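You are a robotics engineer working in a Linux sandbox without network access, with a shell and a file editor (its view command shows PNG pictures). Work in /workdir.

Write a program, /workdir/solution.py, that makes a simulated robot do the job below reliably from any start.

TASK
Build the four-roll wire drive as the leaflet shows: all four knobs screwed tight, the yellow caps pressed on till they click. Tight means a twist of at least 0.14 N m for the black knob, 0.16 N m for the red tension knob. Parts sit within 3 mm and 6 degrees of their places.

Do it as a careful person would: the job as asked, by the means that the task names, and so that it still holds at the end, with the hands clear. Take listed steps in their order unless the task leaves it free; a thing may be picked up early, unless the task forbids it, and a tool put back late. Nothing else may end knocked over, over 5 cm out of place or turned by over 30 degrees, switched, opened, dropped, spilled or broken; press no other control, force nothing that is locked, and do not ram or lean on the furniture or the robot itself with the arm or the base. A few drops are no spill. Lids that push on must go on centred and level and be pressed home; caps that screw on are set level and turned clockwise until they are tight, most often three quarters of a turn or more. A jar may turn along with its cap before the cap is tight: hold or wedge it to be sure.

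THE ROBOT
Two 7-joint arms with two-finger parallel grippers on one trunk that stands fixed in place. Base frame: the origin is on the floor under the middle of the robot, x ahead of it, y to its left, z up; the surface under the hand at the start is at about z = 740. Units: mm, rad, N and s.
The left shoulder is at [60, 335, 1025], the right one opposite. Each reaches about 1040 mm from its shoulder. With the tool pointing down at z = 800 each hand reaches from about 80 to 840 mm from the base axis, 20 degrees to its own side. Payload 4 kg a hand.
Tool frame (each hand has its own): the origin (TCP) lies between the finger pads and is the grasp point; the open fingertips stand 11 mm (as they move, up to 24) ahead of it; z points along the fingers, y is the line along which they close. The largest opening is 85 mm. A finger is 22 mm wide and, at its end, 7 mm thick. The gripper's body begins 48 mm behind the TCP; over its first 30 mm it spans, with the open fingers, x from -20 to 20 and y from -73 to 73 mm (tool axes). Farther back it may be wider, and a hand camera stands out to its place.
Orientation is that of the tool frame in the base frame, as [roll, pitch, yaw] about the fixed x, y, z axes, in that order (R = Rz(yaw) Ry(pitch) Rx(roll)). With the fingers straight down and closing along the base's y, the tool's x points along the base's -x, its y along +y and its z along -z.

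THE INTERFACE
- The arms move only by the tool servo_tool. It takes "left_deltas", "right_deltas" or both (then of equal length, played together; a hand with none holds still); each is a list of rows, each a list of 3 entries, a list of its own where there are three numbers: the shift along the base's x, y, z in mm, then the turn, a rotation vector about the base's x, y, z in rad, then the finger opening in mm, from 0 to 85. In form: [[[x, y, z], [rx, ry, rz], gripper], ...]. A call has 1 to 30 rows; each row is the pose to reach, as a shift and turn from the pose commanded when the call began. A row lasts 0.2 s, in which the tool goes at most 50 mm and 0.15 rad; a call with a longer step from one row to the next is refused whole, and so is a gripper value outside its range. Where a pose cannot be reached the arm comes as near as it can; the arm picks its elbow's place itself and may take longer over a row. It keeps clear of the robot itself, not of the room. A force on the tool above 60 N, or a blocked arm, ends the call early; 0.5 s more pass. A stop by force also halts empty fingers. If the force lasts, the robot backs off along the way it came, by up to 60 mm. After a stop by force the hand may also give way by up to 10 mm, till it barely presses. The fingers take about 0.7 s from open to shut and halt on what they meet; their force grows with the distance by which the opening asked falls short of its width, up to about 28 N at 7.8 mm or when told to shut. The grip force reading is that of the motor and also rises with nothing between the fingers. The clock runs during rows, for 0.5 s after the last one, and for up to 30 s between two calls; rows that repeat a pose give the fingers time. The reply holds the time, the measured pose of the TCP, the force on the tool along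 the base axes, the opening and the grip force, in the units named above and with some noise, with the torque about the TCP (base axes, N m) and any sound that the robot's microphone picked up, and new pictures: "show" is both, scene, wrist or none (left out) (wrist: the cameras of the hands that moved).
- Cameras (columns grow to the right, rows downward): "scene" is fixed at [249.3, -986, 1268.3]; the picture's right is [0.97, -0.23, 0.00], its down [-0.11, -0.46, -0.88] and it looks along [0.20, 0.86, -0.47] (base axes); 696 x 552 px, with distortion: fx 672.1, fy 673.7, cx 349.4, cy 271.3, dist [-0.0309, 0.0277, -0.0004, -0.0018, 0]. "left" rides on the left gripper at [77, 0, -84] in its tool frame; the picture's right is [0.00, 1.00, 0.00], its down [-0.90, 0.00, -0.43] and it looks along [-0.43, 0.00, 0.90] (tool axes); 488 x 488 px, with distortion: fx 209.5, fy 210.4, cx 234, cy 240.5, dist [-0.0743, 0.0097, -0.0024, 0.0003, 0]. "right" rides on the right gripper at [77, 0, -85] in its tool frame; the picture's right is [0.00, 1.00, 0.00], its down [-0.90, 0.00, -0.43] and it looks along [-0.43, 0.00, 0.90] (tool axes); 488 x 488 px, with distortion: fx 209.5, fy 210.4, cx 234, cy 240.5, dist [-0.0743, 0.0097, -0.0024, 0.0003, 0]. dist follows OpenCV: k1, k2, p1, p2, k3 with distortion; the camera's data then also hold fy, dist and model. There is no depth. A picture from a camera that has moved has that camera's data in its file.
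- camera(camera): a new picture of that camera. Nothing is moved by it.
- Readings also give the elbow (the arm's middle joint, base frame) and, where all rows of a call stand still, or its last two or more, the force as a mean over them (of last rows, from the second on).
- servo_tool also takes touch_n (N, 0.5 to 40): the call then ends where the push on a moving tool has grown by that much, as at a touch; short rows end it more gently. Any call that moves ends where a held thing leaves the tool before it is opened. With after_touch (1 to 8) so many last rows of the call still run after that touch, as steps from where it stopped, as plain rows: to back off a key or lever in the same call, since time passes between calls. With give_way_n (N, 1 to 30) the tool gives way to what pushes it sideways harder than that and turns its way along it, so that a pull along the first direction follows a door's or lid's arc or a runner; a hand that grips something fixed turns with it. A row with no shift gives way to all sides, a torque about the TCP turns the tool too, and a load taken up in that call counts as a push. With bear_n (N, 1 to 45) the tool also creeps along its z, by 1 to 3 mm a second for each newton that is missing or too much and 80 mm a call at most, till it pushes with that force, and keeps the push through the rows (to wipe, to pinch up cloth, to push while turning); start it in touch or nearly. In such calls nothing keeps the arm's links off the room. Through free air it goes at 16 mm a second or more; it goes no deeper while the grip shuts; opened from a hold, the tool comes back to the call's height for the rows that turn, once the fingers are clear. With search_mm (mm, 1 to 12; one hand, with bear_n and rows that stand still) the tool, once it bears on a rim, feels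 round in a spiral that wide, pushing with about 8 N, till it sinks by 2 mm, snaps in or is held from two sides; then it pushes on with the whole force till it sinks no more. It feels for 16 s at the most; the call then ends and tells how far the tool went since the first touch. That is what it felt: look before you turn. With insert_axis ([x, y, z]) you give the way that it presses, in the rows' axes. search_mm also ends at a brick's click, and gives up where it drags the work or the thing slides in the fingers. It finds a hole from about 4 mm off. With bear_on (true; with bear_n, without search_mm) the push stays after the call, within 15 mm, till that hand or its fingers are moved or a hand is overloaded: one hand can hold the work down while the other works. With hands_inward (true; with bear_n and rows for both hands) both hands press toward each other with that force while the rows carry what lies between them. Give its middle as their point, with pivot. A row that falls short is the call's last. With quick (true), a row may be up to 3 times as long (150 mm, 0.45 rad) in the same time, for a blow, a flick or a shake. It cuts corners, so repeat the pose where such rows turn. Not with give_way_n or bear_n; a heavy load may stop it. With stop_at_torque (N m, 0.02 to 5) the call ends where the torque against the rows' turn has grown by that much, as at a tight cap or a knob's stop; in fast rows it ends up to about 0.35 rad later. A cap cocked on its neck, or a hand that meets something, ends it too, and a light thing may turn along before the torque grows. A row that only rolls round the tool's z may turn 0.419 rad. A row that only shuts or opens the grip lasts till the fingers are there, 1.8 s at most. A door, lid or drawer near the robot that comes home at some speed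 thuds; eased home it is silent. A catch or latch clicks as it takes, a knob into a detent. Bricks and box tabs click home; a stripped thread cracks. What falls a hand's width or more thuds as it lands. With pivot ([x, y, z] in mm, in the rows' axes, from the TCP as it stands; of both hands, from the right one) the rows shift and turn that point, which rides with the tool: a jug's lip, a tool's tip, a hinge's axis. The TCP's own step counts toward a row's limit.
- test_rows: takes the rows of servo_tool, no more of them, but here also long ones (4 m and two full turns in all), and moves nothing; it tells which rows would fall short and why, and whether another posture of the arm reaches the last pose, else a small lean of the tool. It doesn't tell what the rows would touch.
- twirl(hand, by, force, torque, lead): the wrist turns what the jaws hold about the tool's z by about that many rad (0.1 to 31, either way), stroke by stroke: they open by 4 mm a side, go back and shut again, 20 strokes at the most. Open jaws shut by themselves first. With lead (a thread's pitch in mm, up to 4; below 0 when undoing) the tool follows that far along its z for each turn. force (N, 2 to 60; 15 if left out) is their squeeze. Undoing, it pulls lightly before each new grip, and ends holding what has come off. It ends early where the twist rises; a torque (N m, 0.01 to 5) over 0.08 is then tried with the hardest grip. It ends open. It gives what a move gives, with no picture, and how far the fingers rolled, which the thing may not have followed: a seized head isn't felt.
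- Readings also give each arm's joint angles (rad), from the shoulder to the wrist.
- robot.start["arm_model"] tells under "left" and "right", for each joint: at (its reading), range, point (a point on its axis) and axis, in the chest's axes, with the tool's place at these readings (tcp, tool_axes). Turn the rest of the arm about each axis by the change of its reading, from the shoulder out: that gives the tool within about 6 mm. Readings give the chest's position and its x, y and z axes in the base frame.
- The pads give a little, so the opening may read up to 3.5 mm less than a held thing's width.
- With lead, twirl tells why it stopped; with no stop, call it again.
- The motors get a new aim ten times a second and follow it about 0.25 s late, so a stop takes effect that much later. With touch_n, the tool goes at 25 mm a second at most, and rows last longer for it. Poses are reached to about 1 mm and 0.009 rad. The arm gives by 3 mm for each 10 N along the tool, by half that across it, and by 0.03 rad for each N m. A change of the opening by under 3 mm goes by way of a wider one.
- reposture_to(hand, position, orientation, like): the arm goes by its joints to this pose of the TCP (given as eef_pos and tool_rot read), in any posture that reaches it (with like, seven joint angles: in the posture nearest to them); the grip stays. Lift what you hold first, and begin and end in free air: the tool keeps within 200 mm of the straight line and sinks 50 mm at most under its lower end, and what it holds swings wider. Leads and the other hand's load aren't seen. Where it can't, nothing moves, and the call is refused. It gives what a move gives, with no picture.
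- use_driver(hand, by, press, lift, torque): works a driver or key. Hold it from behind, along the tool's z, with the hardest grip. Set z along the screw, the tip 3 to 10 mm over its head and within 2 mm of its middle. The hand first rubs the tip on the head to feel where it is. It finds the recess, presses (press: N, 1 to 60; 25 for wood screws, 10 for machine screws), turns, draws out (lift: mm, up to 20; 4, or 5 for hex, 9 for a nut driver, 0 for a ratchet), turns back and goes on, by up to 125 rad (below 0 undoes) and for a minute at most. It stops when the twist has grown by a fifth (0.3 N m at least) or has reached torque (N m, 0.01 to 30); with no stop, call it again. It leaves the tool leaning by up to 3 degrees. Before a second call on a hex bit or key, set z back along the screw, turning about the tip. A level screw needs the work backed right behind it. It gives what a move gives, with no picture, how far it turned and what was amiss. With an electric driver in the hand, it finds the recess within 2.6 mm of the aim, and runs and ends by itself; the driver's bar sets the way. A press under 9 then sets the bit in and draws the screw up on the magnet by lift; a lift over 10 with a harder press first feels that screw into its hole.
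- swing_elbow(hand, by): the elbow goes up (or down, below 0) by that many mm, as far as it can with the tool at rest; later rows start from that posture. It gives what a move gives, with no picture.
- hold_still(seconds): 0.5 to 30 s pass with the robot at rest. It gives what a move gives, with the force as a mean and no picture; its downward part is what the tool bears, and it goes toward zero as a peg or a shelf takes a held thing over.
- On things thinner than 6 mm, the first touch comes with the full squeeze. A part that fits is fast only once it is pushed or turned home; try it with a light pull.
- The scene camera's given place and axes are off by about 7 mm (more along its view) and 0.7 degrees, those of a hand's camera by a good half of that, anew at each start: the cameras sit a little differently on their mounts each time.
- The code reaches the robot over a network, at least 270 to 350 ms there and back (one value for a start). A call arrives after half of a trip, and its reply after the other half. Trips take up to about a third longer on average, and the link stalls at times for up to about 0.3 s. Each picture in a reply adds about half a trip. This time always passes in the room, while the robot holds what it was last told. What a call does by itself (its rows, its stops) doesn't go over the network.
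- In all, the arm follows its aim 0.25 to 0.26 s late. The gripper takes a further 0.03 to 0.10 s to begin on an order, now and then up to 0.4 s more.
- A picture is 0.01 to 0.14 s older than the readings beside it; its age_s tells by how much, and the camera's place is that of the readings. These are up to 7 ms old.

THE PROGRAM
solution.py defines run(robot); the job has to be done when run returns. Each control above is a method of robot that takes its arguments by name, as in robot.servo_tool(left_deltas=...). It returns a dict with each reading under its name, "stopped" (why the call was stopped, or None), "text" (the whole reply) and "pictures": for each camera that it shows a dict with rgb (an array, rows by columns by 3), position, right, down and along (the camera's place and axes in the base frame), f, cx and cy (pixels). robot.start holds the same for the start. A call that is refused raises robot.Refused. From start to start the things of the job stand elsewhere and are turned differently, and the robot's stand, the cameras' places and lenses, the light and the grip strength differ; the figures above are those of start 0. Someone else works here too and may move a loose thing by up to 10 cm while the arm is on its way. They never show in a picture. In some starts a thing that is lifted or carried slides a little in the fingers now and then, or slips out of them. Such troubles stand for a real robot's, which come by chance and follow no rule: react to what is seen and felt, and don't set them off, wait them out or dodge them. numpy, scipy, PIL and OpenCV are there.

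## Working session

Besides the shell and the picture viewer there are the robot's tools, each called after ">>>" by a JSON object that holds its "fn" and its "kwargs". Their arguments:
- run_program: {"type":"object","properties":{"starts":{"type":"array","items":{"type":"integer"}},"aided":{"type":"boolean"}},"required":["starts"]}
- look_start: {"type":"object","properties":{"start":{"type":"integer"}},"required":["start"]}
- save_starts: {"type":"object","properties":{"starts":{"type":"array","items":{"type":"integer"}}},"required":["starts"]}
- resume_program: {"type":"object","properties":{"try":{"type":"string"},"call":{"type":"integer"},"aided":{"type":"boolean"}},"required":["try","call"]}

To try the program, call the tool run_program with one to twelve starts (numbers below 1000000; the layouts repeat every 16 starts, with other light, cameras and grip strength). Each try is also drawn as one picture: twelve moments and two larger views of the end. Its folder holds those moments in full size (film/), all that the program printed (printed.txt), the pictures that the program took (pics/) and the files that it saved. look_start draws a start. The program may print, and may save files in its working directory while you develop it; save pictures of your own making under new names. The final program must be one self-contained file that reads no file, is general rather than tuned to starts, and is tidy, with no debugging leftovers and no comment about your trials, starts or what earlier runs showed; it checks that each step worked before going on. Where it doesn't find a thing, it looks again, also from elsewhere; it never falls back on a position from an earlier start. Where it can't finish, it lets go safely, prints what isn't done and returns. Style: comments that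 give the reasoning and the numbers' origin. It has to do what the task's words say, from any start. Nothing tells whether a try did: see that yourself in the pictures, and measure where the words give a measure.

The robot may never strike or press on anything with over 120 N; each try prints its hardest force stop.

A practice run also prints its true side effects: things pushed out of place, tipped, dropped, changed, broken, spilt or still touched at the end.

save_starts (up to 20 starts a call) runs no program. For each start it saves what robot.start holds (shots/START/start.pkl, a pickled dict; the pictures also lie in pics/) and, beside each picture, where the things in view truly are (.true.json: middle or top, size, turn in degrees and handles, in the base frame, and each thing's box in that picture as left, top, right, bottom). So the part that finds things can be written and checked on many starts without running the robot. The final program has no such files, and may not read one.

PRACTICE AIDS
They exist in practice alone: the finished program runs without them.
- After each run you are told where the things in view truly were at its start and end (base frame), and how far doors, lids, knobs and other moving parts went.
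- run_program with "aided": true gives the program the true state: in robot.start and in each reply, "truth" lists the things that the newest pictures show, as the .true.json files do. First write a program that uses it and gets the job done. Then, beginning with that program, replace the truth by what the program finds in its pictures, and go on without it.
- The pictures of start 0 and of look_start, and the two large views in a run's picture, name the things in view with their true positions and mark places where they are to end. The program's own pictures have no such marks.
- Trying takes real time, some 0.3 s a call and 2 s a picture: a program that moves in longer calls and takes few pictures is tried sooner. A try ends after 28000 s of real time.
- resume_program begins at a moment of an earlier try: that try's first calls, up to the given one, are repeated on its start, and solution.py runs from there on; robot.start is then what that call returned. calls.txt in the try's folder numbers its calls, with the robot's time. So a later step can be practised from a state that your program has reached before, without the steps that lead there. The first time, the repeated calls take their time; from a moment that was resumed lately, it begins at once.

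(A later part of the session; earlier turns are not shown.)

```bash
cd /workdir; ls dev dev/src runs; cat dev/build.sh; cat dev/src/00_head.py dev/src/10_geometry.py dev/src/20_shapes.py dev/src/30_gripper.py
```

```text
dev:
SOL
build.sh
col.py
ex1.py
ex2.py
ex3.py
ex4.py
ex5.py
ex6.py
fit2.py
fit3.py
fitplate.py
head.py
hook.py
lib0.py
mont.py
mos.pkl
o1.txt
o2.txt
off.py
parts.pkl
parts0.pkl
parts6.pkl
plate0.pkl
plate1.pkl
src
t_cal.py
t_col.py
t_col2.py
t_det.py
t_leaf.py
t_mos.py
t_px.py

dev/src:
00_head.py
10_geometry.py
20_shapes.py
30_gripper.py
40_vision.py
50_hand.py
60_bench.py

runs:
002_start0
003_start0
004_start10
004_start13
004_start15
004_start4
005_start0
005_start16
006_start0
006_start32
007_start0
007_start1
007_start10
007_start11
007_start2
007_start3
007_start4
007_start5
007_start6
007_start7
007_start8
007_start9
#!/bin/bash
# usage: build.sh [extra files...]  -> solution.py with the harness;  build.sh final -> clean
cd /workdir/dev
if [ "$1" = final ]; then cat src/*.py > ../solution.py; else cat src/*.py "$@" hook.py > ../solution.py; fi
python3 -m py_compile ../solution.py && wc -l ../solution.py
"""Builds the four-roll wire drive in the order of its leaflet.

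The base plate is both the work and the target on which the hand cameras are
calibrated. Each loose part is found by colour, measured by fitting its shape
to the pictures, looked at again just before it is gripped, checked in the
fingers, set in its place and checked there.
"""
import itertools
from dataclasses import dataclass, field
from functools import cached_property, lru_cache

import cv2
import numpy as np
from scipy import ndimage
from scipy.spatial.transform import Rotation


class Setback(Exception):
    """A step did not work out; it may be tried again."""


# ---------------------------------------------------------------- geometry
# A pose is a 4 x 4 matrix. Lengths are in mm, angles in rad.

EX, EY, EZ = np.eye(3)


def first(entry):
    return entry[0]


def norm(v):
    return float(np.linalg.norm(v))


def unit(v):
    v = np.asarray(v, float)
    return v / np.maximum(np.linalg.norm(v, axis=-1, keepdims=True), 1e-9)


def wrap(angle, period=2 * np.pi):
    return (angle + period / 2) % period - period / 2


def turn(rotvec):
    return Rotation.from_rotvec(rotvec).as_matrix()


def rotvec_of(rot):
    return Rotation.from_matrix(rot).as_rotvec()


def angle_between(a, b):
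    return float(np.arccos(np.clip(unit(a) @ unit(b), -1, 1)))


def swing(a, b):
    """The shortest turn that takes direction a to direction b."""
    axis = np.cross(a, b)
    if norm(axis) < 1e-9:
        axis = np.cross(a, EX if abs(unit(a)[0]) < 0.9 else EY)
    return turn(unit(axis) * angle_between(a, b))


def pose_of(place=(0, 0, 0), rot=np.eye(3)):
    pose = np.eye(4)
    pose[:3, :3], pose[:3, 3] = rot, place
    return pose


def inverse(pose):
    return pose_of(-pose[:3, :3].T @ pose[:3, 3], pose[:3, :3].T)


def apply(pose, points):
    return np.asarray(points, float) @ pose[:3, :3].T + pose[:3, 3]


def moved(pose, shift=(0, 0, 0), rot=np.eye(3)):
    """The pose shifted, and turned about its own origin, in base axes."""
    return pose_of(pose[:3, 3] + shift, rot @ pose[:3, :3])


def at_height(pose, z):
    return moved(pose, EZ * (z - pose[2, 3]))


def tilt_of(pose):
    return angle_between(pose[:3, 2], EZ)


class Solid:
    """A convex body: an outline, scaled to a list of (z, scale) levels."""

    def __init__(self, outline, levels, colour, at=(0, 0), spacing=2.0):
        self.colour = colour
        n, m = len(outline), len(levels)
        grid = np.array([np.c_[outline * s + at, np.full(n, z)] for z, s in levels])
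        self.corners = grid.reshape(-1, 3)
        along = np.roll(grid, -1, 1) - grid
        sides = unit(np.cross(along[:-1], grid[1:] - grid[:-1])).reshape(-1, 3)
        self.normals = np.vstack([sides, -EZ, EZ])
        anchors = np.vstack([grid[:-1].reshape(-1, 3), grid[0, 0], grid[-1, 0]])
        self.offsets = np.sum(self.normals * anchors, 1)
        edges = []
        for j, k in itertools.product(range(m), range(n)):
            below = (j - 1) * n + k if j else len(sides)
            above = j * n + k if j < m - 1 else len(sides) + 1
            edges.append((grid[j, k], along[j, k], below, above))
            if j < m - 1:
                edges.append((grid[j, k], grid[j + 1, k] - grid[j, k], above, j * n + (k - 1) % n))
        points, tangents, faces = [], [], []
        for start, span, a, b in edges:
            count = int(norm(span) / spacing + 0.63) or 1
            points += [start + span * (i + 0.5) / count for i in range(count)]
            tangents += [unit(span)] * count
            faces += [(a, b)] * count
        self.points, self.tangents, self.faces = map(np.array, (points, tangents, faces))
        pairs = self.normals[self.faces]
        self.outward = unit(pairs.sum(1))
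        self.sharp = np.sum(pairs[:, 0] * pairs[:, 1], 1) < 0.3
        self.middle = self.corners.mean(0)
        self.radius = np.linalg.norm(self.corners - self.middle, axis=1).max()

    def entry(self, eye, points):
        """Where the rays from eye enter the body (1 is at the point), else inf."""
        rays = points - eye
        result = np.full(len(rays), np.inf)
        near = np.linalg.norm(np.cross(unit(rays), self.middle - eye), axis=1) < self.radius
        slope = rays[near] @ self.normals.T
        slope[np.abs(slope) < 1e-9] = 1e-9
        t = (self.offsets - self.normals @ eye) / slope
        enters = np.where(slope < 0, t, 0).max(1)
        leaves = np.where(slope > 0, t, np.inf).min(1)
        result[near] = np.where(enters < leaves, enters, np.inf)
        return result


def circle(n=24):
    angles = np.arange(n) * 2 * np.pi / n
    return np.c_[np.cos(angles), np.sin(angles)]


def rectangle(length, width):
    return np.array([[1, 1], [-1, 1], [-1, -1], [1, -1]]) * [length / 2, width / 2]


def lathe(levels, colour, at=(0, 0), n=24):
    """A turned body from (z, radius) levels."""
    return Solid(circle(n), levels, colour, at)


def block(length, width, low, high, colour, at=(0, 0), spacing=2.0):
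    return Solid(rectangle(length, width), [(low, 1), (high, 1)], colour, at, spacing)


# ------------------------------------------------------------------ the kit
# Sizes were measured by fitting these shapes to close pictures. The plate's
# frame lies in the middle of its top face, x toward the pressure arms.

BENCH_Z = 740       # from the task; only a first guess, the pictures refine it
BENCH_DROP = 60     # the bench lies this far below the plate's top,
BOARD_DROP = 50     # and the wooden board under the plate this far
PLATE_SIZE = (120, 250)

SHAFTS = [(-10.35, 45), (-10.35, -45)]
PINION_PIN = (-24, 0)
END_SOCKETS = [(10.1, 82), (10.1, -82)]
MID_SOCKET = (10.1, 0)
PIVOTS = [(30.5, 13), (30.5, -13)]
AXLES = [(30.5, 45), (30.5, -45)]
STUDS = [(30.5, 104), (30.5, -104)]
BOLTS = list(itertools.product((52.5, -50), (110.4, -110.4)))

PLATE = [
    block(119.2, 248.9, -8, 0, "blue", spacing=4.1),    # inside its rounded edge
    block(19.5, 30.4, 0, 6.6, "steel", MID_SOCKET),
    lathe([(0, 4), (13.7, 4), (16.7, 2.2)], "steel", PINION_PIN),
    *(block(19.5, 21.6, 0, 6.6, "steel", at) for at in END_SOCKETS),
    *(lathe([(0, 5), (23.2, 5), (24.2, 4)], "steel", at) for at in SHAFTS),
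    *(lathe([(24.2, 3), (32.1, 3), (33.6, 1.8)], "steel", at) for at in SHAFTS),
    *(lathe([(0, 4), (15.6, 4), (18.6, 2.2)], "steel", at) for at in PIVOTS),
    *(lathe([(0, 4), (11.1, 4), (12.1, 3.2)], "steel", at) for at in STUDS),
    *(lathe([(12.1, 3), (22, 3), (23.5, 1.8)], "steel", at) for at in STUDS),
    *(lathe([(0, 4), (3, 4)], "steel", at, 12) for at in BOLTS),
]


def hole(radius, z, at=(0, 0)):
    """The mouth of a hole, as a thin patch on a face."""
    return lathe([(z - 0.1, radius), (z + 0.1, radius)], "hole", at, 16)


def disc(radius, bore, colour):
    return [lathe([(0, radius), (12, radius)], colour, n=48), hole(bore, 12)]


def seats(places, z, yaw=0.0):
    return [pose_of((x, y, z), turn(EZ * np.copysign(yaw, y))) for x, y in places]


@dataclass(eq=False)
class Kind:
    """A kind of part. Its frame lies in the middle of its foot; the pads close along y."""
    name: str
    solids: list
    seats: list         # where parts of this kind end, in the plate's frame
    entry: float        # how far over its seat it first meets its pin or socket
    width: float        # between the pads
    band: tuple         # from the fingertips up to its top: the heights that the pads touch
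    headings: tuple     # of the camera over the seat, at which the fingers miss the neighbours
    sides: int = 0      # how many ways there are to grip it; 0 if it is round
    two_sided: bool = False     # either end may be up
    clicks: bool = False
    twist: float = 0.0          # N m, from the task

    @cached_property
    def points(self):
        """Points along all its edges."""
        return np.vstack([np.vstack([solid.corners, solid.points])
                          for solid in self.solids if solid.colour != "hole"])

    @cached_property
    def middle(self):
        return EZ * self.points[:, 2].max() / 2


QUARTER = np.pi / 2
ACROSS, ALONG = (QUARTER, -QUARTER), (0.0, np.pi)   # the fingers close across or along the plate

# In the order of the leaflet's steps 2 to 9.
KINDS = [
    Kind("white gear", disc(25, 5.3, "white"), seats(SHAFTS, 0),
         33.6, 50.5, (3, 12), ACROSS, two_sided=True),
    Kind("brass pinion", disc(20, 4.3, "brass"), seats([PINION_PIN], 0),
         16.7, 41, (3, 12), ACROSS, two_sided=True),
    Kind("brass wire guide", [block(15, 13, 0, 36, "brass")], seats(END_SOCKETS, 0, QUARTER),
         6.6, 13, (18, 36), ACROSS, sides=2, two_sided=True),
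    Kind("white wire guide", [block(24, 13, 0, 36, "white")], seats([MID_SOCKET], 0, QUARTER),
         6.6, 13, (21, 36), ACROSS, sides=2, two_sided=True),
    Kind("pressure arm",
         [block(112, 19, 0, 12, "steel"), lathe([(12, 4), (31, 4), (34, 2.2)], "pin", (-13.5, 0)),
          hole(4.3, 12, (45.5, 0)), hole(4.3, 12, (-45.5, 0))],
         seats([(30.5, 58.5), (30.5, -58.5)], 0, QUARTER), 23.5, 19, (3, 12), ACROSS, sides=2),
    Kind("grooved drive roll", disc(20, 5.3, "steel"), seats(SHAFTS, 12),
         21.6, 40, (3, 12), ACROSS, two_sided=True),
    Kind("black pressure roll", disc(19.8, 4.3, "black"), seats(AXLES, 12),
         22, 39.5, (3, 12), ALONG, two_sided=True),
    Kind("yellow axle cap", [lathe([(0, 8), (16, 8)], "yellow"), hole(4, 0)], seats(AXLES, 24),
         10, 16, (5, 16), ACROSS + ALONG, clicks=True),
    Kind("black knob",
         [lathe([(7.2, 12), (10.5, 14.4), (21.5, 14.4), (24, 12.6)], "black", n=6),
          lathe([(0, 7.4), (7.2, 7.4)], "brass"), hole(3.3, 0)],
         seats(SHAFTS, 24), 9.6, 26.7, (10, 24), (), twist=0.14),
    Kind("red tension knob",
         [lathe([(28, 10.7), (29, 11.7), (45, 11.7), (46, 10.7)], "red"),
          lathe([(0, 8), (28, 8)], "red")],
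         seats(STUDS, 12), 11.5, 23, (30, 46), (), twist=0.16),
]


@dataclass(eq=False)
class Part:
    kind: Kind
    pose: np.ndarray
    views: list = field(default_factory=list)   # those that show it where it lies now

    @property
    def middle(self):
        return apply(self.pose, self.kind.middle)


# -------------------------------------------------------------- the gripper
# Its shape in the tool frame, after the task's figures and the pictures.

WIDE_OPEN = 85
CAMERA = pose_of((76.85, 0, -84.35), turn(-0.4436 * EY) @ turn(np.pi / 2 * EZ))


def fingertip(gap):
    """How far the fingertips stand ahead of the TCP: they ride on 57.5 mm links."""
    return np.sqrt(57.5 ** 2 - (gap / 2 - 5.5) ** 2) - 33


def lattice(xs, ys, zs):
    return np.array(list(itertools.product(xs, ys, zs)), float)


@lru_cache(maxsize=None)
def finger_pieces(gap):
    """Points on the convex pieces of both fingers and of the palm."""
    pad = lattice(np.linspace(-11, 11, 7), (0, 4, 8), (0, 5, 10, 19, 28, 37))
    knuckle = [(x, y, z) for x in (-14, 0, 14)
               for y, z in ((6, 22), (12, 22), (17, 29), (22, 36), (31, 48), (31, 60), (6, 48))]
    links = [(x, y, z) for x in (-20, 0, 20)
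             for y, z in ((1, 40), (13, 39), (24, 60), (24, 75), (-1, 48))]
    pieces = [(np.array(piece) * (1, 1, -1) + (0, gap / 2, fingertip(gap))) * (1, side, 1)
              for piece in (pad, knuckle, links) for side in (1, -1)]
    return pieces + [lattice((-30, 0, 30), (-40, -20, 0, 20, 40), (-48, -75))]


@lru_cache(maxsize=None)
def hand_points(gap):
    """Points all over the hand, with its camera and the wrist, to test for room."""
    wrist = [np.c_[46 * circle(12), np.full(12, z)] for z in (-90, -140, -200, -260, -320)]
    camera = lattice((60, 85, 110), (-24, 0, 24), (-72, -115))
    bulge = lattice((80,), (-45, 0, 45), (-130, -170))
    return np.vstack([*finger_pieces(gap), *wrist, camera, bulge])
```

```bash
cd /workdir; cat dev/src/40_vision.py dev/src/50_hand.py
```

```text
# ------------------------------------------------------------------- vision

WOOD = np.array([185, 157, 111.0])      # each camera is balanced to see the board so

# Mean and spread of redness, yellowness and brightness, as measured in balanced pictures.
PALETTE = {
    "wood": ((0.16, 0.24, 5.05), (0.04, 0.028, 0.25)),
    "dim wood": ((0.2, 0.2, 4.45), (0.03, 0.035, 0.2)),
    "green": ((-0.14, 0.24, 4.75), (0.045, 0.035, 0.3)),
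    "dim green": ((-0.08, 0.16, 4.2), (0.04, 0.04, 0.22)),
    "rim": ((0.01, 0.24, 4.8), (0.05, 0.025, 0.3)),     # wood and green, blurred together
    "blue": ((-0.22, 0.0, 4.6), (0.05, 0.03, 0.35)),
    "brass": ((0.22, 0.58, 4.9), (0.1, 0.08, 0.35)),
    "dim brass": ((0.34, 0.43, 4.2), (0.05, 0.09, 0.22)),
    "yellow": ((0.16, 0.9, 5.1), (0.08, 0.12, 0.35)),
    "red": ((0.92, -0.35, 4.25), (0.13, 0.1, 0.35)),
    "white": ((0.02, 0.06, 5.35), (0.03, 0.025, 0.15)),
    "dim white": ((0.07, 0.12, 4.8), (0.04, 0.03, 0.28)),
    "steel": ((0.02, 0.02, 5.1), (0.04, 0.03, 0.22)),
    "grey": ((0.05, 0.01, 4.6), (0.045, 0.035, 0.15)),
    "black": ((0.07, -0.01, 4.1), (0.05, 0.045, 0.22)),
}

# The colours that each surface may take on: metal mirrors its surroundings, black has a sheen.
LOOKS = {
    "wood": {"wood": 1, "dim wood": 1, "rim": 0.5},
    "bench": {"wood": 1, "dim wood": 1, "green": 1, "dim green": 1, "rim": 1},
    "blue": {"blue": 1},
    "brass": {"brass": 1, "dim brass": 1, "yellow": 0.7},
    "yellow": {"yellow": 1, "brass": 0.7, "dim brass": 0.5},
    "red": {"red": 1},
    "white": {"white": 1, "dim white": 1, "steel": 0.9, "grey": 0.5, "black": 0.2},
    "steel": {"white": 0.9, "dim white": 0.8, "steel": 1, "grey": 1, "black": 0.5},
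    "pin": {"white": 0.6, "dim white": 1, "steel": 1, "grey": 1, "black": 1},
    "black": {"black": 1, "grey": 0.8, "steel": 0.3, "dim white": 0.2},
    "hole": dict.fromkeys(PALETTE, 0.7),
}
SURFACES = list(LOOKS)


def sample(image, pixels, how=cv2.INTER_LINEAR):
    grid = np.float32(pixels).reshape(-1, pixels.shape[-2], 2)
    return cv2.remap(image, grid, None, how).reshape(pixels.shape[:-1] + image.shape[2:])


class View:
    """One picture of a hand's camera."""

    def __init__(self, picture, hand):
        self.picture, self.hand, self.gap = picture, hand, round(hand.gap)
        axes = np.column_stack([picture[name] for name in ("right", "down", "along")])
        self.given = pose_of(picture["position"], turn(rotvec_of(axes)))
        self.tool = self.given @ inverse(CAMERA)
        self.focal = np.array([picture["f"], picture["fy"]])
        self.centre = np.array([picture["cx"], picture["cy"]])

    @property
    def pose(self):
        return self.given @ self.hand.mount

    @property
    def eye(self):
        return self.pose[:3, 3]

    def project(self, points):
        """Pixels of base-frame points, by OpenCV's lens model."""
        local = (points - self.eye) @ self.pose[:3, :3]
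        x, y = np.clip(local[..., :2] / np.maximum(local[..., 2:], 1), -3, 3).T
        k1, k2, p1, p2, k3 = self.picture["dist"]
        r = x * x + y * y
        radial = 1 + r * (k1 + r * (k2 + r * k3))
        bent = [x * radial + 2 * p1 * x * y + p2 * (r + 2 * x * x),
                y * radial + 2 * p2 * x * y + p1 * (r + 2 * y * y)]
        return np.array(bent).T * self.focal + self.centre

    def on_level(self, pixels, z):
        """Where the rays through these pixels meet the level z."""
        bent = ((pixels - self.centre) / self.focal).reshape(-1, 1, 2)
        flat = cv2.undistortPoints(bent, np.eye(3), np.array(self.picture["dist"]))[:, 0]
        rays = np.c_[flat, np.ones(len(flat))] @ self.pose[:3, :3].T
        return self.eye + rays * (z - self.eye[2]) / np.minimum(rays[:, 2:], -0.01)

    def fill(self, canvas, points, value, origin=(0, 0)):
        """Paints the convex hull of the points, placed to a sixteenth of a pixel."""
        pixels = np.round((self.project(points) - origin) * 16).astype(np.int32)
        cv2.fillConvexPoly(canvas, cv2.convexHull(pixels), value, cv2.LINE_8, 4)

    @cached_property
    def clear(self):
        """1 where the hand's own fingers do not hide the room."""
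        mask = np.ones(self.picture["rgb"].shape[:2], np.uint8)
        for piece in finger_pieces(self.gap):
            self.fill(mask, apply(self.tool, piece), 0)
        return cv2.erode(mask, np.ones((5, 5)), borderValue=0, borderType=cv2.BORDER_CONSTANT)

    def sees(self, pixels):
        return sample(self.clear, pixels, cv2.INTER_NEAREST) > 0

    @cached_property
    def layers(self):
        """For each surface, how much each pixel looks like it (0 to 255)."""
        r, g, b = cv2.split(np.log(np.float32(self.picture["rgb"] * self.hand.gain) + 10))
        traits = r - g, g - b - (r - g) / 2, g
        likely = np.array([sum(((trait - m) / s) ** 2 for trait, m, s in zip(traits, *colour))
                           for colour in PALETTE.values()])
        likely = (1 + likely / 4) ** -4     # heavy tails, for the blends along edges
        looks = np.float32([[look.get(colour, 0) for colour in PALETTE] for look in LOOKS.values()])
        return np.uint8(np.tensordot(looks, likely / likely.sum(0), 1) * 255)

    def likeness(self, surfaces, pixels):
        """How much the pixels look like the surfaces with these indices (0 to 1)."""
        _, rows, columns = self.layers.shape
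        stacked = pixels + np.multiply.outer(surfaces, (0, rows))
        return sample(self.layers.reshape(-1, columns), stacked) / 255


class Edges:
    """Points on the outlines and creases of a shape, as far as a view shows them.

    Screens are (solid, pose) pairs that may stand in the way.
    """

    def __init__(self, solids, pose, view, screens=()):
        eye = apply(inverse(pose), view.eye)
        found = []
        for solid in solids:
            facing = (solid.normals @ eye > solid.offsets)[solid.faces]
            outline = facing[:, 0] != facing[:, 1]
            keep = np.flatnonzero(outline | facing.all(1) & solid.sharp)
            for other in solids:
                if other is not solid:      # an edge vanishes even in front of its own colour
                    t = other.entry(eye, solid.points[keep])
                    keep = keep[np.isinf(t) if other.colour == solid.colour else t > 0.995]
            found.append((solid.points[keep], solid.tangents[keep], solid.outward[keep],
                          np.full(len(keep), SURFACES.index(solid.colour)), outline[keep]))
        points, tangents, outward, surfaces, outline = map(np.concatenate, zip(*found))
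        world = apply(pose, [points, points + 0.1 * tangents, points + 0.1 * outward])
        pixels, ahead, beside = view.project(world)
        normals = unit(ahead - pixels)[:, ::-1] * (1, -1)
        normals *= np.sign(np.sum(normals * (beside - pixels), 1, keepdims=True))
        keep = view.sees(pixels)
        for solid, place in screens:
            back = inverse(place)
            keep &= solid.entry(apply(back, view.eye), apply(back, world[0])) > 0.99
        self.view, self.count = view, keep.sum()
        self.points, self.pixels, self.normals, self.surfaces, self.outline = (
            array[keep] for array in (world[0], pixels, normals, surfaces, outline))

    def pulls(self):
        """By how many pixels each edge moves outward for a mm along each base axis."""
        nudged = self.view.project(self.points + 0.1 * np.eye(3)[:, None])
        return np.sum((nudged - self.pixels) * self.normals, 2).T / 0.1

    def contrasts(self, shifts):
        """For each shift of the shape, how much its colour falls off across its outline."""
        middle = self.points.mean(0)
        pixels = self.pixels + (self.view.project(middle + shifts) - self.view.project(middle))[:, None]
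        inner, outer = (self.view.likeness(self.surfaces, pixels + way * self.normals)
                        for way in (-2, 2))
        return (inner - 0.7 * outer) @ self.outline

    def offsets(self, reach):
        """How far along each normal the picture's edge lies (pixels), and how sure it is."""
        steps = np.arange(-reach - 2, reach + 2.01, 0.5)
        pixels = self.pixels + self.normals * steps[:, None, None]
        rgb = sample(self.view.picture["rgb"], pixels, cv2.INTER_CUBIC) * self.view.hand.gain
        slope = rgb[2:] - rgb[:-2]
        # A change of hue counts for more than one of brightness, which shadows also make.
        strength = np.linalg.norm(slope - 0.6 * slope.mean(2, keepdims=True), axis=2)
        before, here, after = strength[1:-3], strength[2:-2], strength[3:-1]
        own = self.view.likeness(self.surfaces, pixels)
        suits = (0.25 + own[:-6]) * (1.25 - own[6:] * self.outline)
        near = np.exp(-0.5 * (steps[3:-3, None] / reach) ** 2)
        best = np.argmax(here * suits * near * (here >= np.maximum(before, after)), 0)
        before, here, after, level = (array[best, np.arange(self.count)]
                                      for array in (before, here, after, rgb[3:-3, :, 1]))
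        peak = np.clip((before - after) / np.minimum(before - 2 * here + after, -1e-6), -1, 1)
        return steps[3:-3][best] + peak / 4, np.minimum(here / (4 + 0.08 * level), 1)


def shown_edges(solids, pose, views, screens):
    return [edges for edges in (Edges(solids, pose, view, screens) for view in views) if edges.count]


def slide(solids, pose, views, shifts, screens=()):
    """The pose, moved by that one of the shifts which suits the colours best."""
    total = sum(edges.contrasts(shifts) for edges in shown_edges(solids, pose, views, screens))
    return moved(pose, shifts[np.argmax(total - 0.01 * np.linalg.norm(shifts, axis=1))])


def fit(solids, pose, views, spread, reaches, axes=np.eye(3), screens=(), hands=()):
    """The pose, near the given one, whose edges match the views best.

    Spread is how far the pose may be off: three shifts and three turns, along
    the given axes. Each reach (pixels) is one round of searching for edges.
    The camera mounts of the listed hands are fitted along with the pose.
    """
    spread = np.r_[spread, [4, 4, 4, 0.01, 0.01, 0.01] * len(hands)]    # the task's figures
    stiffness = 1 / np.maximum(spread, 1e-5) ** 2
    total = np.zeros(len(spread))
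    for reach in reaches:
        middle = apply(pose, solids[0].middle)
        found = []
        for edges in shown_edges(solids, pose, views, screens):
            pulls, view = edges.pulls(), edges.view
            columns = [pulls @ axes, np.cross(edges.points - middle, pulls) @ axes]
            for hand in hands:
                seen = -view.pose[:3, :3] * (hand is view.hand)
                columns += [pulls @ seen, np.cross(edges.points - view.eye, pulls) @ seen]
            found.append((np.hstack(columns), *edges.offsets(reach)))
        if not found:
            break
        slopes, offsets, sure = map(np.concatenate, zip(*found))
        step = np.zeros(len(spread))
        for scale in reach * np.array([1, 0.5, 0.3, 0.2, 0.2, 0.2]):    # outliers fade out
            weighted = slopes.T * sure / (1 + ((offsets - slopes @ step) / scale) ** 2)
            step = np.linalg.solve(weighted @ slopes + np.diag(stiffness),
                                   weighted @ offsets - stiffness * total)
        total += step
        pose = pose_of(middle + axes @ step[:3], turn(axes @ step[3:6])) @ moved(pose, -middle)
        for hand, change in zip(hands, step[6:].reshape(-1, 6)):
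            hand.mount = hand.mount @ pose_of(change[:3], turn(change[3:]))
    return pose


@dataclass(order=True)
class Match:
    """How well a shape at a pose accounts for some views."""
    merit: float    # ranks rivals: the area (mm^2) explained, with a bonus for each edge found
    colour: float   # the share of its area that has its colour
    edges: float    # the share of its edges that the views show
    pose: np.ndarray = field(compare=False)
    kind: Kind = field(compare=False)

    @property
    def good(self):
        return self.colour > 0.55 and self.edges > 0.35


def judge(kind, pose, views, screens=(), backdrop=None):
    """The Match of a part. Backdrop tells which pixels would show something else without it."""
    solids = kind.solids
    merit, colours, hits = 0, [[0]], [[0]]
    for edges in shown_edges(solids, pose, views, screens):
        view = edges.view
        offsets, sure = edges.offsets(2)
        hits.append(sure * np.exp(-(offsets / 0.9) ** 2))
        corners = view.project(apply(pose, np.vstack([solid.corners for solid in solids])))
        low, high = np.clip([corners.min(0) - 1, corners.max(0) + 2], 0, len(view.clear)).astype(int)
        labels = np.zeros((high - low)[::-1], np.uint8)
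        for solid in sorted(solids, key=lambda solid: -norm(apply(pose, solid.middle) - view.eye)):
            if solid.colour != "hole":
                view.fill(labels, apply(pose, solid.corners), SURFACES.index(solid.colour) + 1, low)
        labels *= view.clear[low[1]:high[1], low[0]:high[0]]
        pixels = np.argwhere(labels)[:, ::-1] + low
        own = view.layers[labels[labels > 0] - 1, pixels[:, 1], pixels[:, 0]] / 255
        colours.append(own)
        telling = backdrop(view, pixels) if backdrop and len(pixels) else True
        area = (norm(pose[:3, 3] - view.eye) / view.focal[0]) ** 2
        merit += area * np.sum(own - np.where(telling, 0.4, 0.75)) + 4 * np.sum(hits[-1] - 0.3)
    return Match(merit / max(len(views), 1), np.concatenate(colours).mean(),
                 np.concatenate(hits).mean(), pose, kind)


# ----------------------------------------------------------------- the arms

UPPER_ARM, FOREARM, WRIST = 420.8, 314.3, 309.5     # from robot.start["arm_model"]
ROW_SHIFT, ROW_TURN, ROW_ROLL = 45, 0.14, 0.41      # just inside servo_tool's limits
MAX_ROWS = 30


def tool_axes(heading, lean=(0, 0, 0)):
    """Fingers down with the camera toward the heading, then turned by lean."""
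    return turn(lean) @ turn(EZ * heading) @ np.diag([1.0, -1, -1])


def eased(count):
    """Fractions of a way, for steps of 1 / count at most that start and end gently."""
    n = int(np.ceil(count + 1.5))
    steps = np.minimum(1, np.minimum(np.arange(1, n + 1) / 2, np.arange(n, 0, -1) / 3))
    return np.cumsum(steps) / steps.sum()


class Hand:
    """One arm with its gripper and camera."""

    def __init__(self, robot, name):
        self.robot, self.name, self.reply = robot, name, robot.start
        self.side = 1 if name == "left" else -1
        self.shoulder = np.array([60, 332 * self.side, 1025.0])
        self.mount = np.eye(4)      # from the camera's given pose to its true one
        self.gain = np.ones(3)      # white balance
        self.bias = np.zeros(3)     # from the TCP's reading to where the camera's place puts it
        self.opening = WIDE_OPEN
        self.aim = self.pose        # rows count from the pose commanded last
        self.view = View(robot.start["pictures"][name], self)

    def reading(self, key):
        return np.array(self.reply[f"{self.name}_{key}"], float)

    @property
    def pose(self):
        rot = Rotation.from_euler("xyz", self.reading("tool_rot")).as_matrix()
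        return pose_of(self.reading("eef_pos") + self.bias, rot)

    @property
    def gap(self):
        return float(self.reading("finger_gap"))

    def stance(self, pose):
        """A pose as the arm takes it: wrist, bearing, roll of the last joint, lean."""
        wrist = apply(pose, -WRIST * EZ) - self.shoulder
        lean = swing(-EZ, pose[:3, 2])
        x, y, _ = lean.T @ pose[:3, 0]
        bearing = np.arctan2(wrist[1], wrist[0])
        return wrist, bearing, wrap(np.arctan2(y, x) - bearing), rotvec_of(lean)

    def line(self, start, end, stride=ROW_SHIFT):
        """Poses from start to end that turn the way which the last joint allows."""
        ends = []
        for pose in (start, end):
            _, bearing, roll, lean = self.stance(pose)
            ends.append(np.r_[pose[:3, 3], lean, bearing + roll])
        span = ends[1] - ends[0]
        if abs(wrap(span[6])) < 0.3:
            span[6] = wrap(span[6])
        count = max(norm(span[:3]) / stride, (norm(span[3:6]) + abs(span[6])) / ROW_TURN)
        return [pose_of(at[:3], tool_axes(at[6], at[3:6]))
                for at in ends[0] + eased(count)[:, None] * span]

    def rows(self, path, openings=None):
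        rows, spin = [], np.zeros(3)
        for pose, opening in zip(path, openings or [self.opening] * len(path)):
            short = rotvec_of(pose[:3, :3] @ self.aim[:3, :3].T)
            long = short - 2 * np.pi * unit(short)
            spin = short if norm(short - spin) <= norm(long - spin) else long
            rows.append([(pose - self.aim)[:3, 3].tolist(), spin.tolist(), float(opening)])
        return {f"{self.name}_deltas": rows}

    def take(self, reply, aim):
        """Notes a reply. A call that was stopped or fell short aims where it ended."""
        self.reply = reply
        if self.name in reply.get("pictures", ()):
            self.view = View(reply["pictures"][self.name], self)
            self.bias = self.view.tool[:3, 3] - self.reading("eef_pos")
        off = inverse(aim) @ self.pose
        short = norm(off[:3, 3]) > 4 or norm(rotvec_of(off[:3, :3])) > 0.03
        self.aim = self.pose if reply["stopped"] or short and "out of reach" in reply["text"] else aim


def look_together(hands, goals):
    """Takes the hands to their goals at once and gives their views from there."""
    paths = [hand.line(hand.aim, goal) for hand, goal in zip(hands, goals)]
    length = max(map(len, paths)) + 1
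    paths = [path + path[-1:] * (length - len(path)) for path in paths]
    for start in range(0, length, MAX_ROWS):
        options = {"show": "wrist"} if start + MAX_ROWS >= length else {}
        pieces = [path[start:start + MAX_ROWS] for path in paths]
        for hand, piece in zip(hands, pieces):
            options.update(hand.rows(piece))
        reply = hands[0].robot.servo_tool(**options)
        for hand, piece in zip(hands, pieces):
            hand.take(reply, piece[-1])
    return [hand.view for hand in hands]
```

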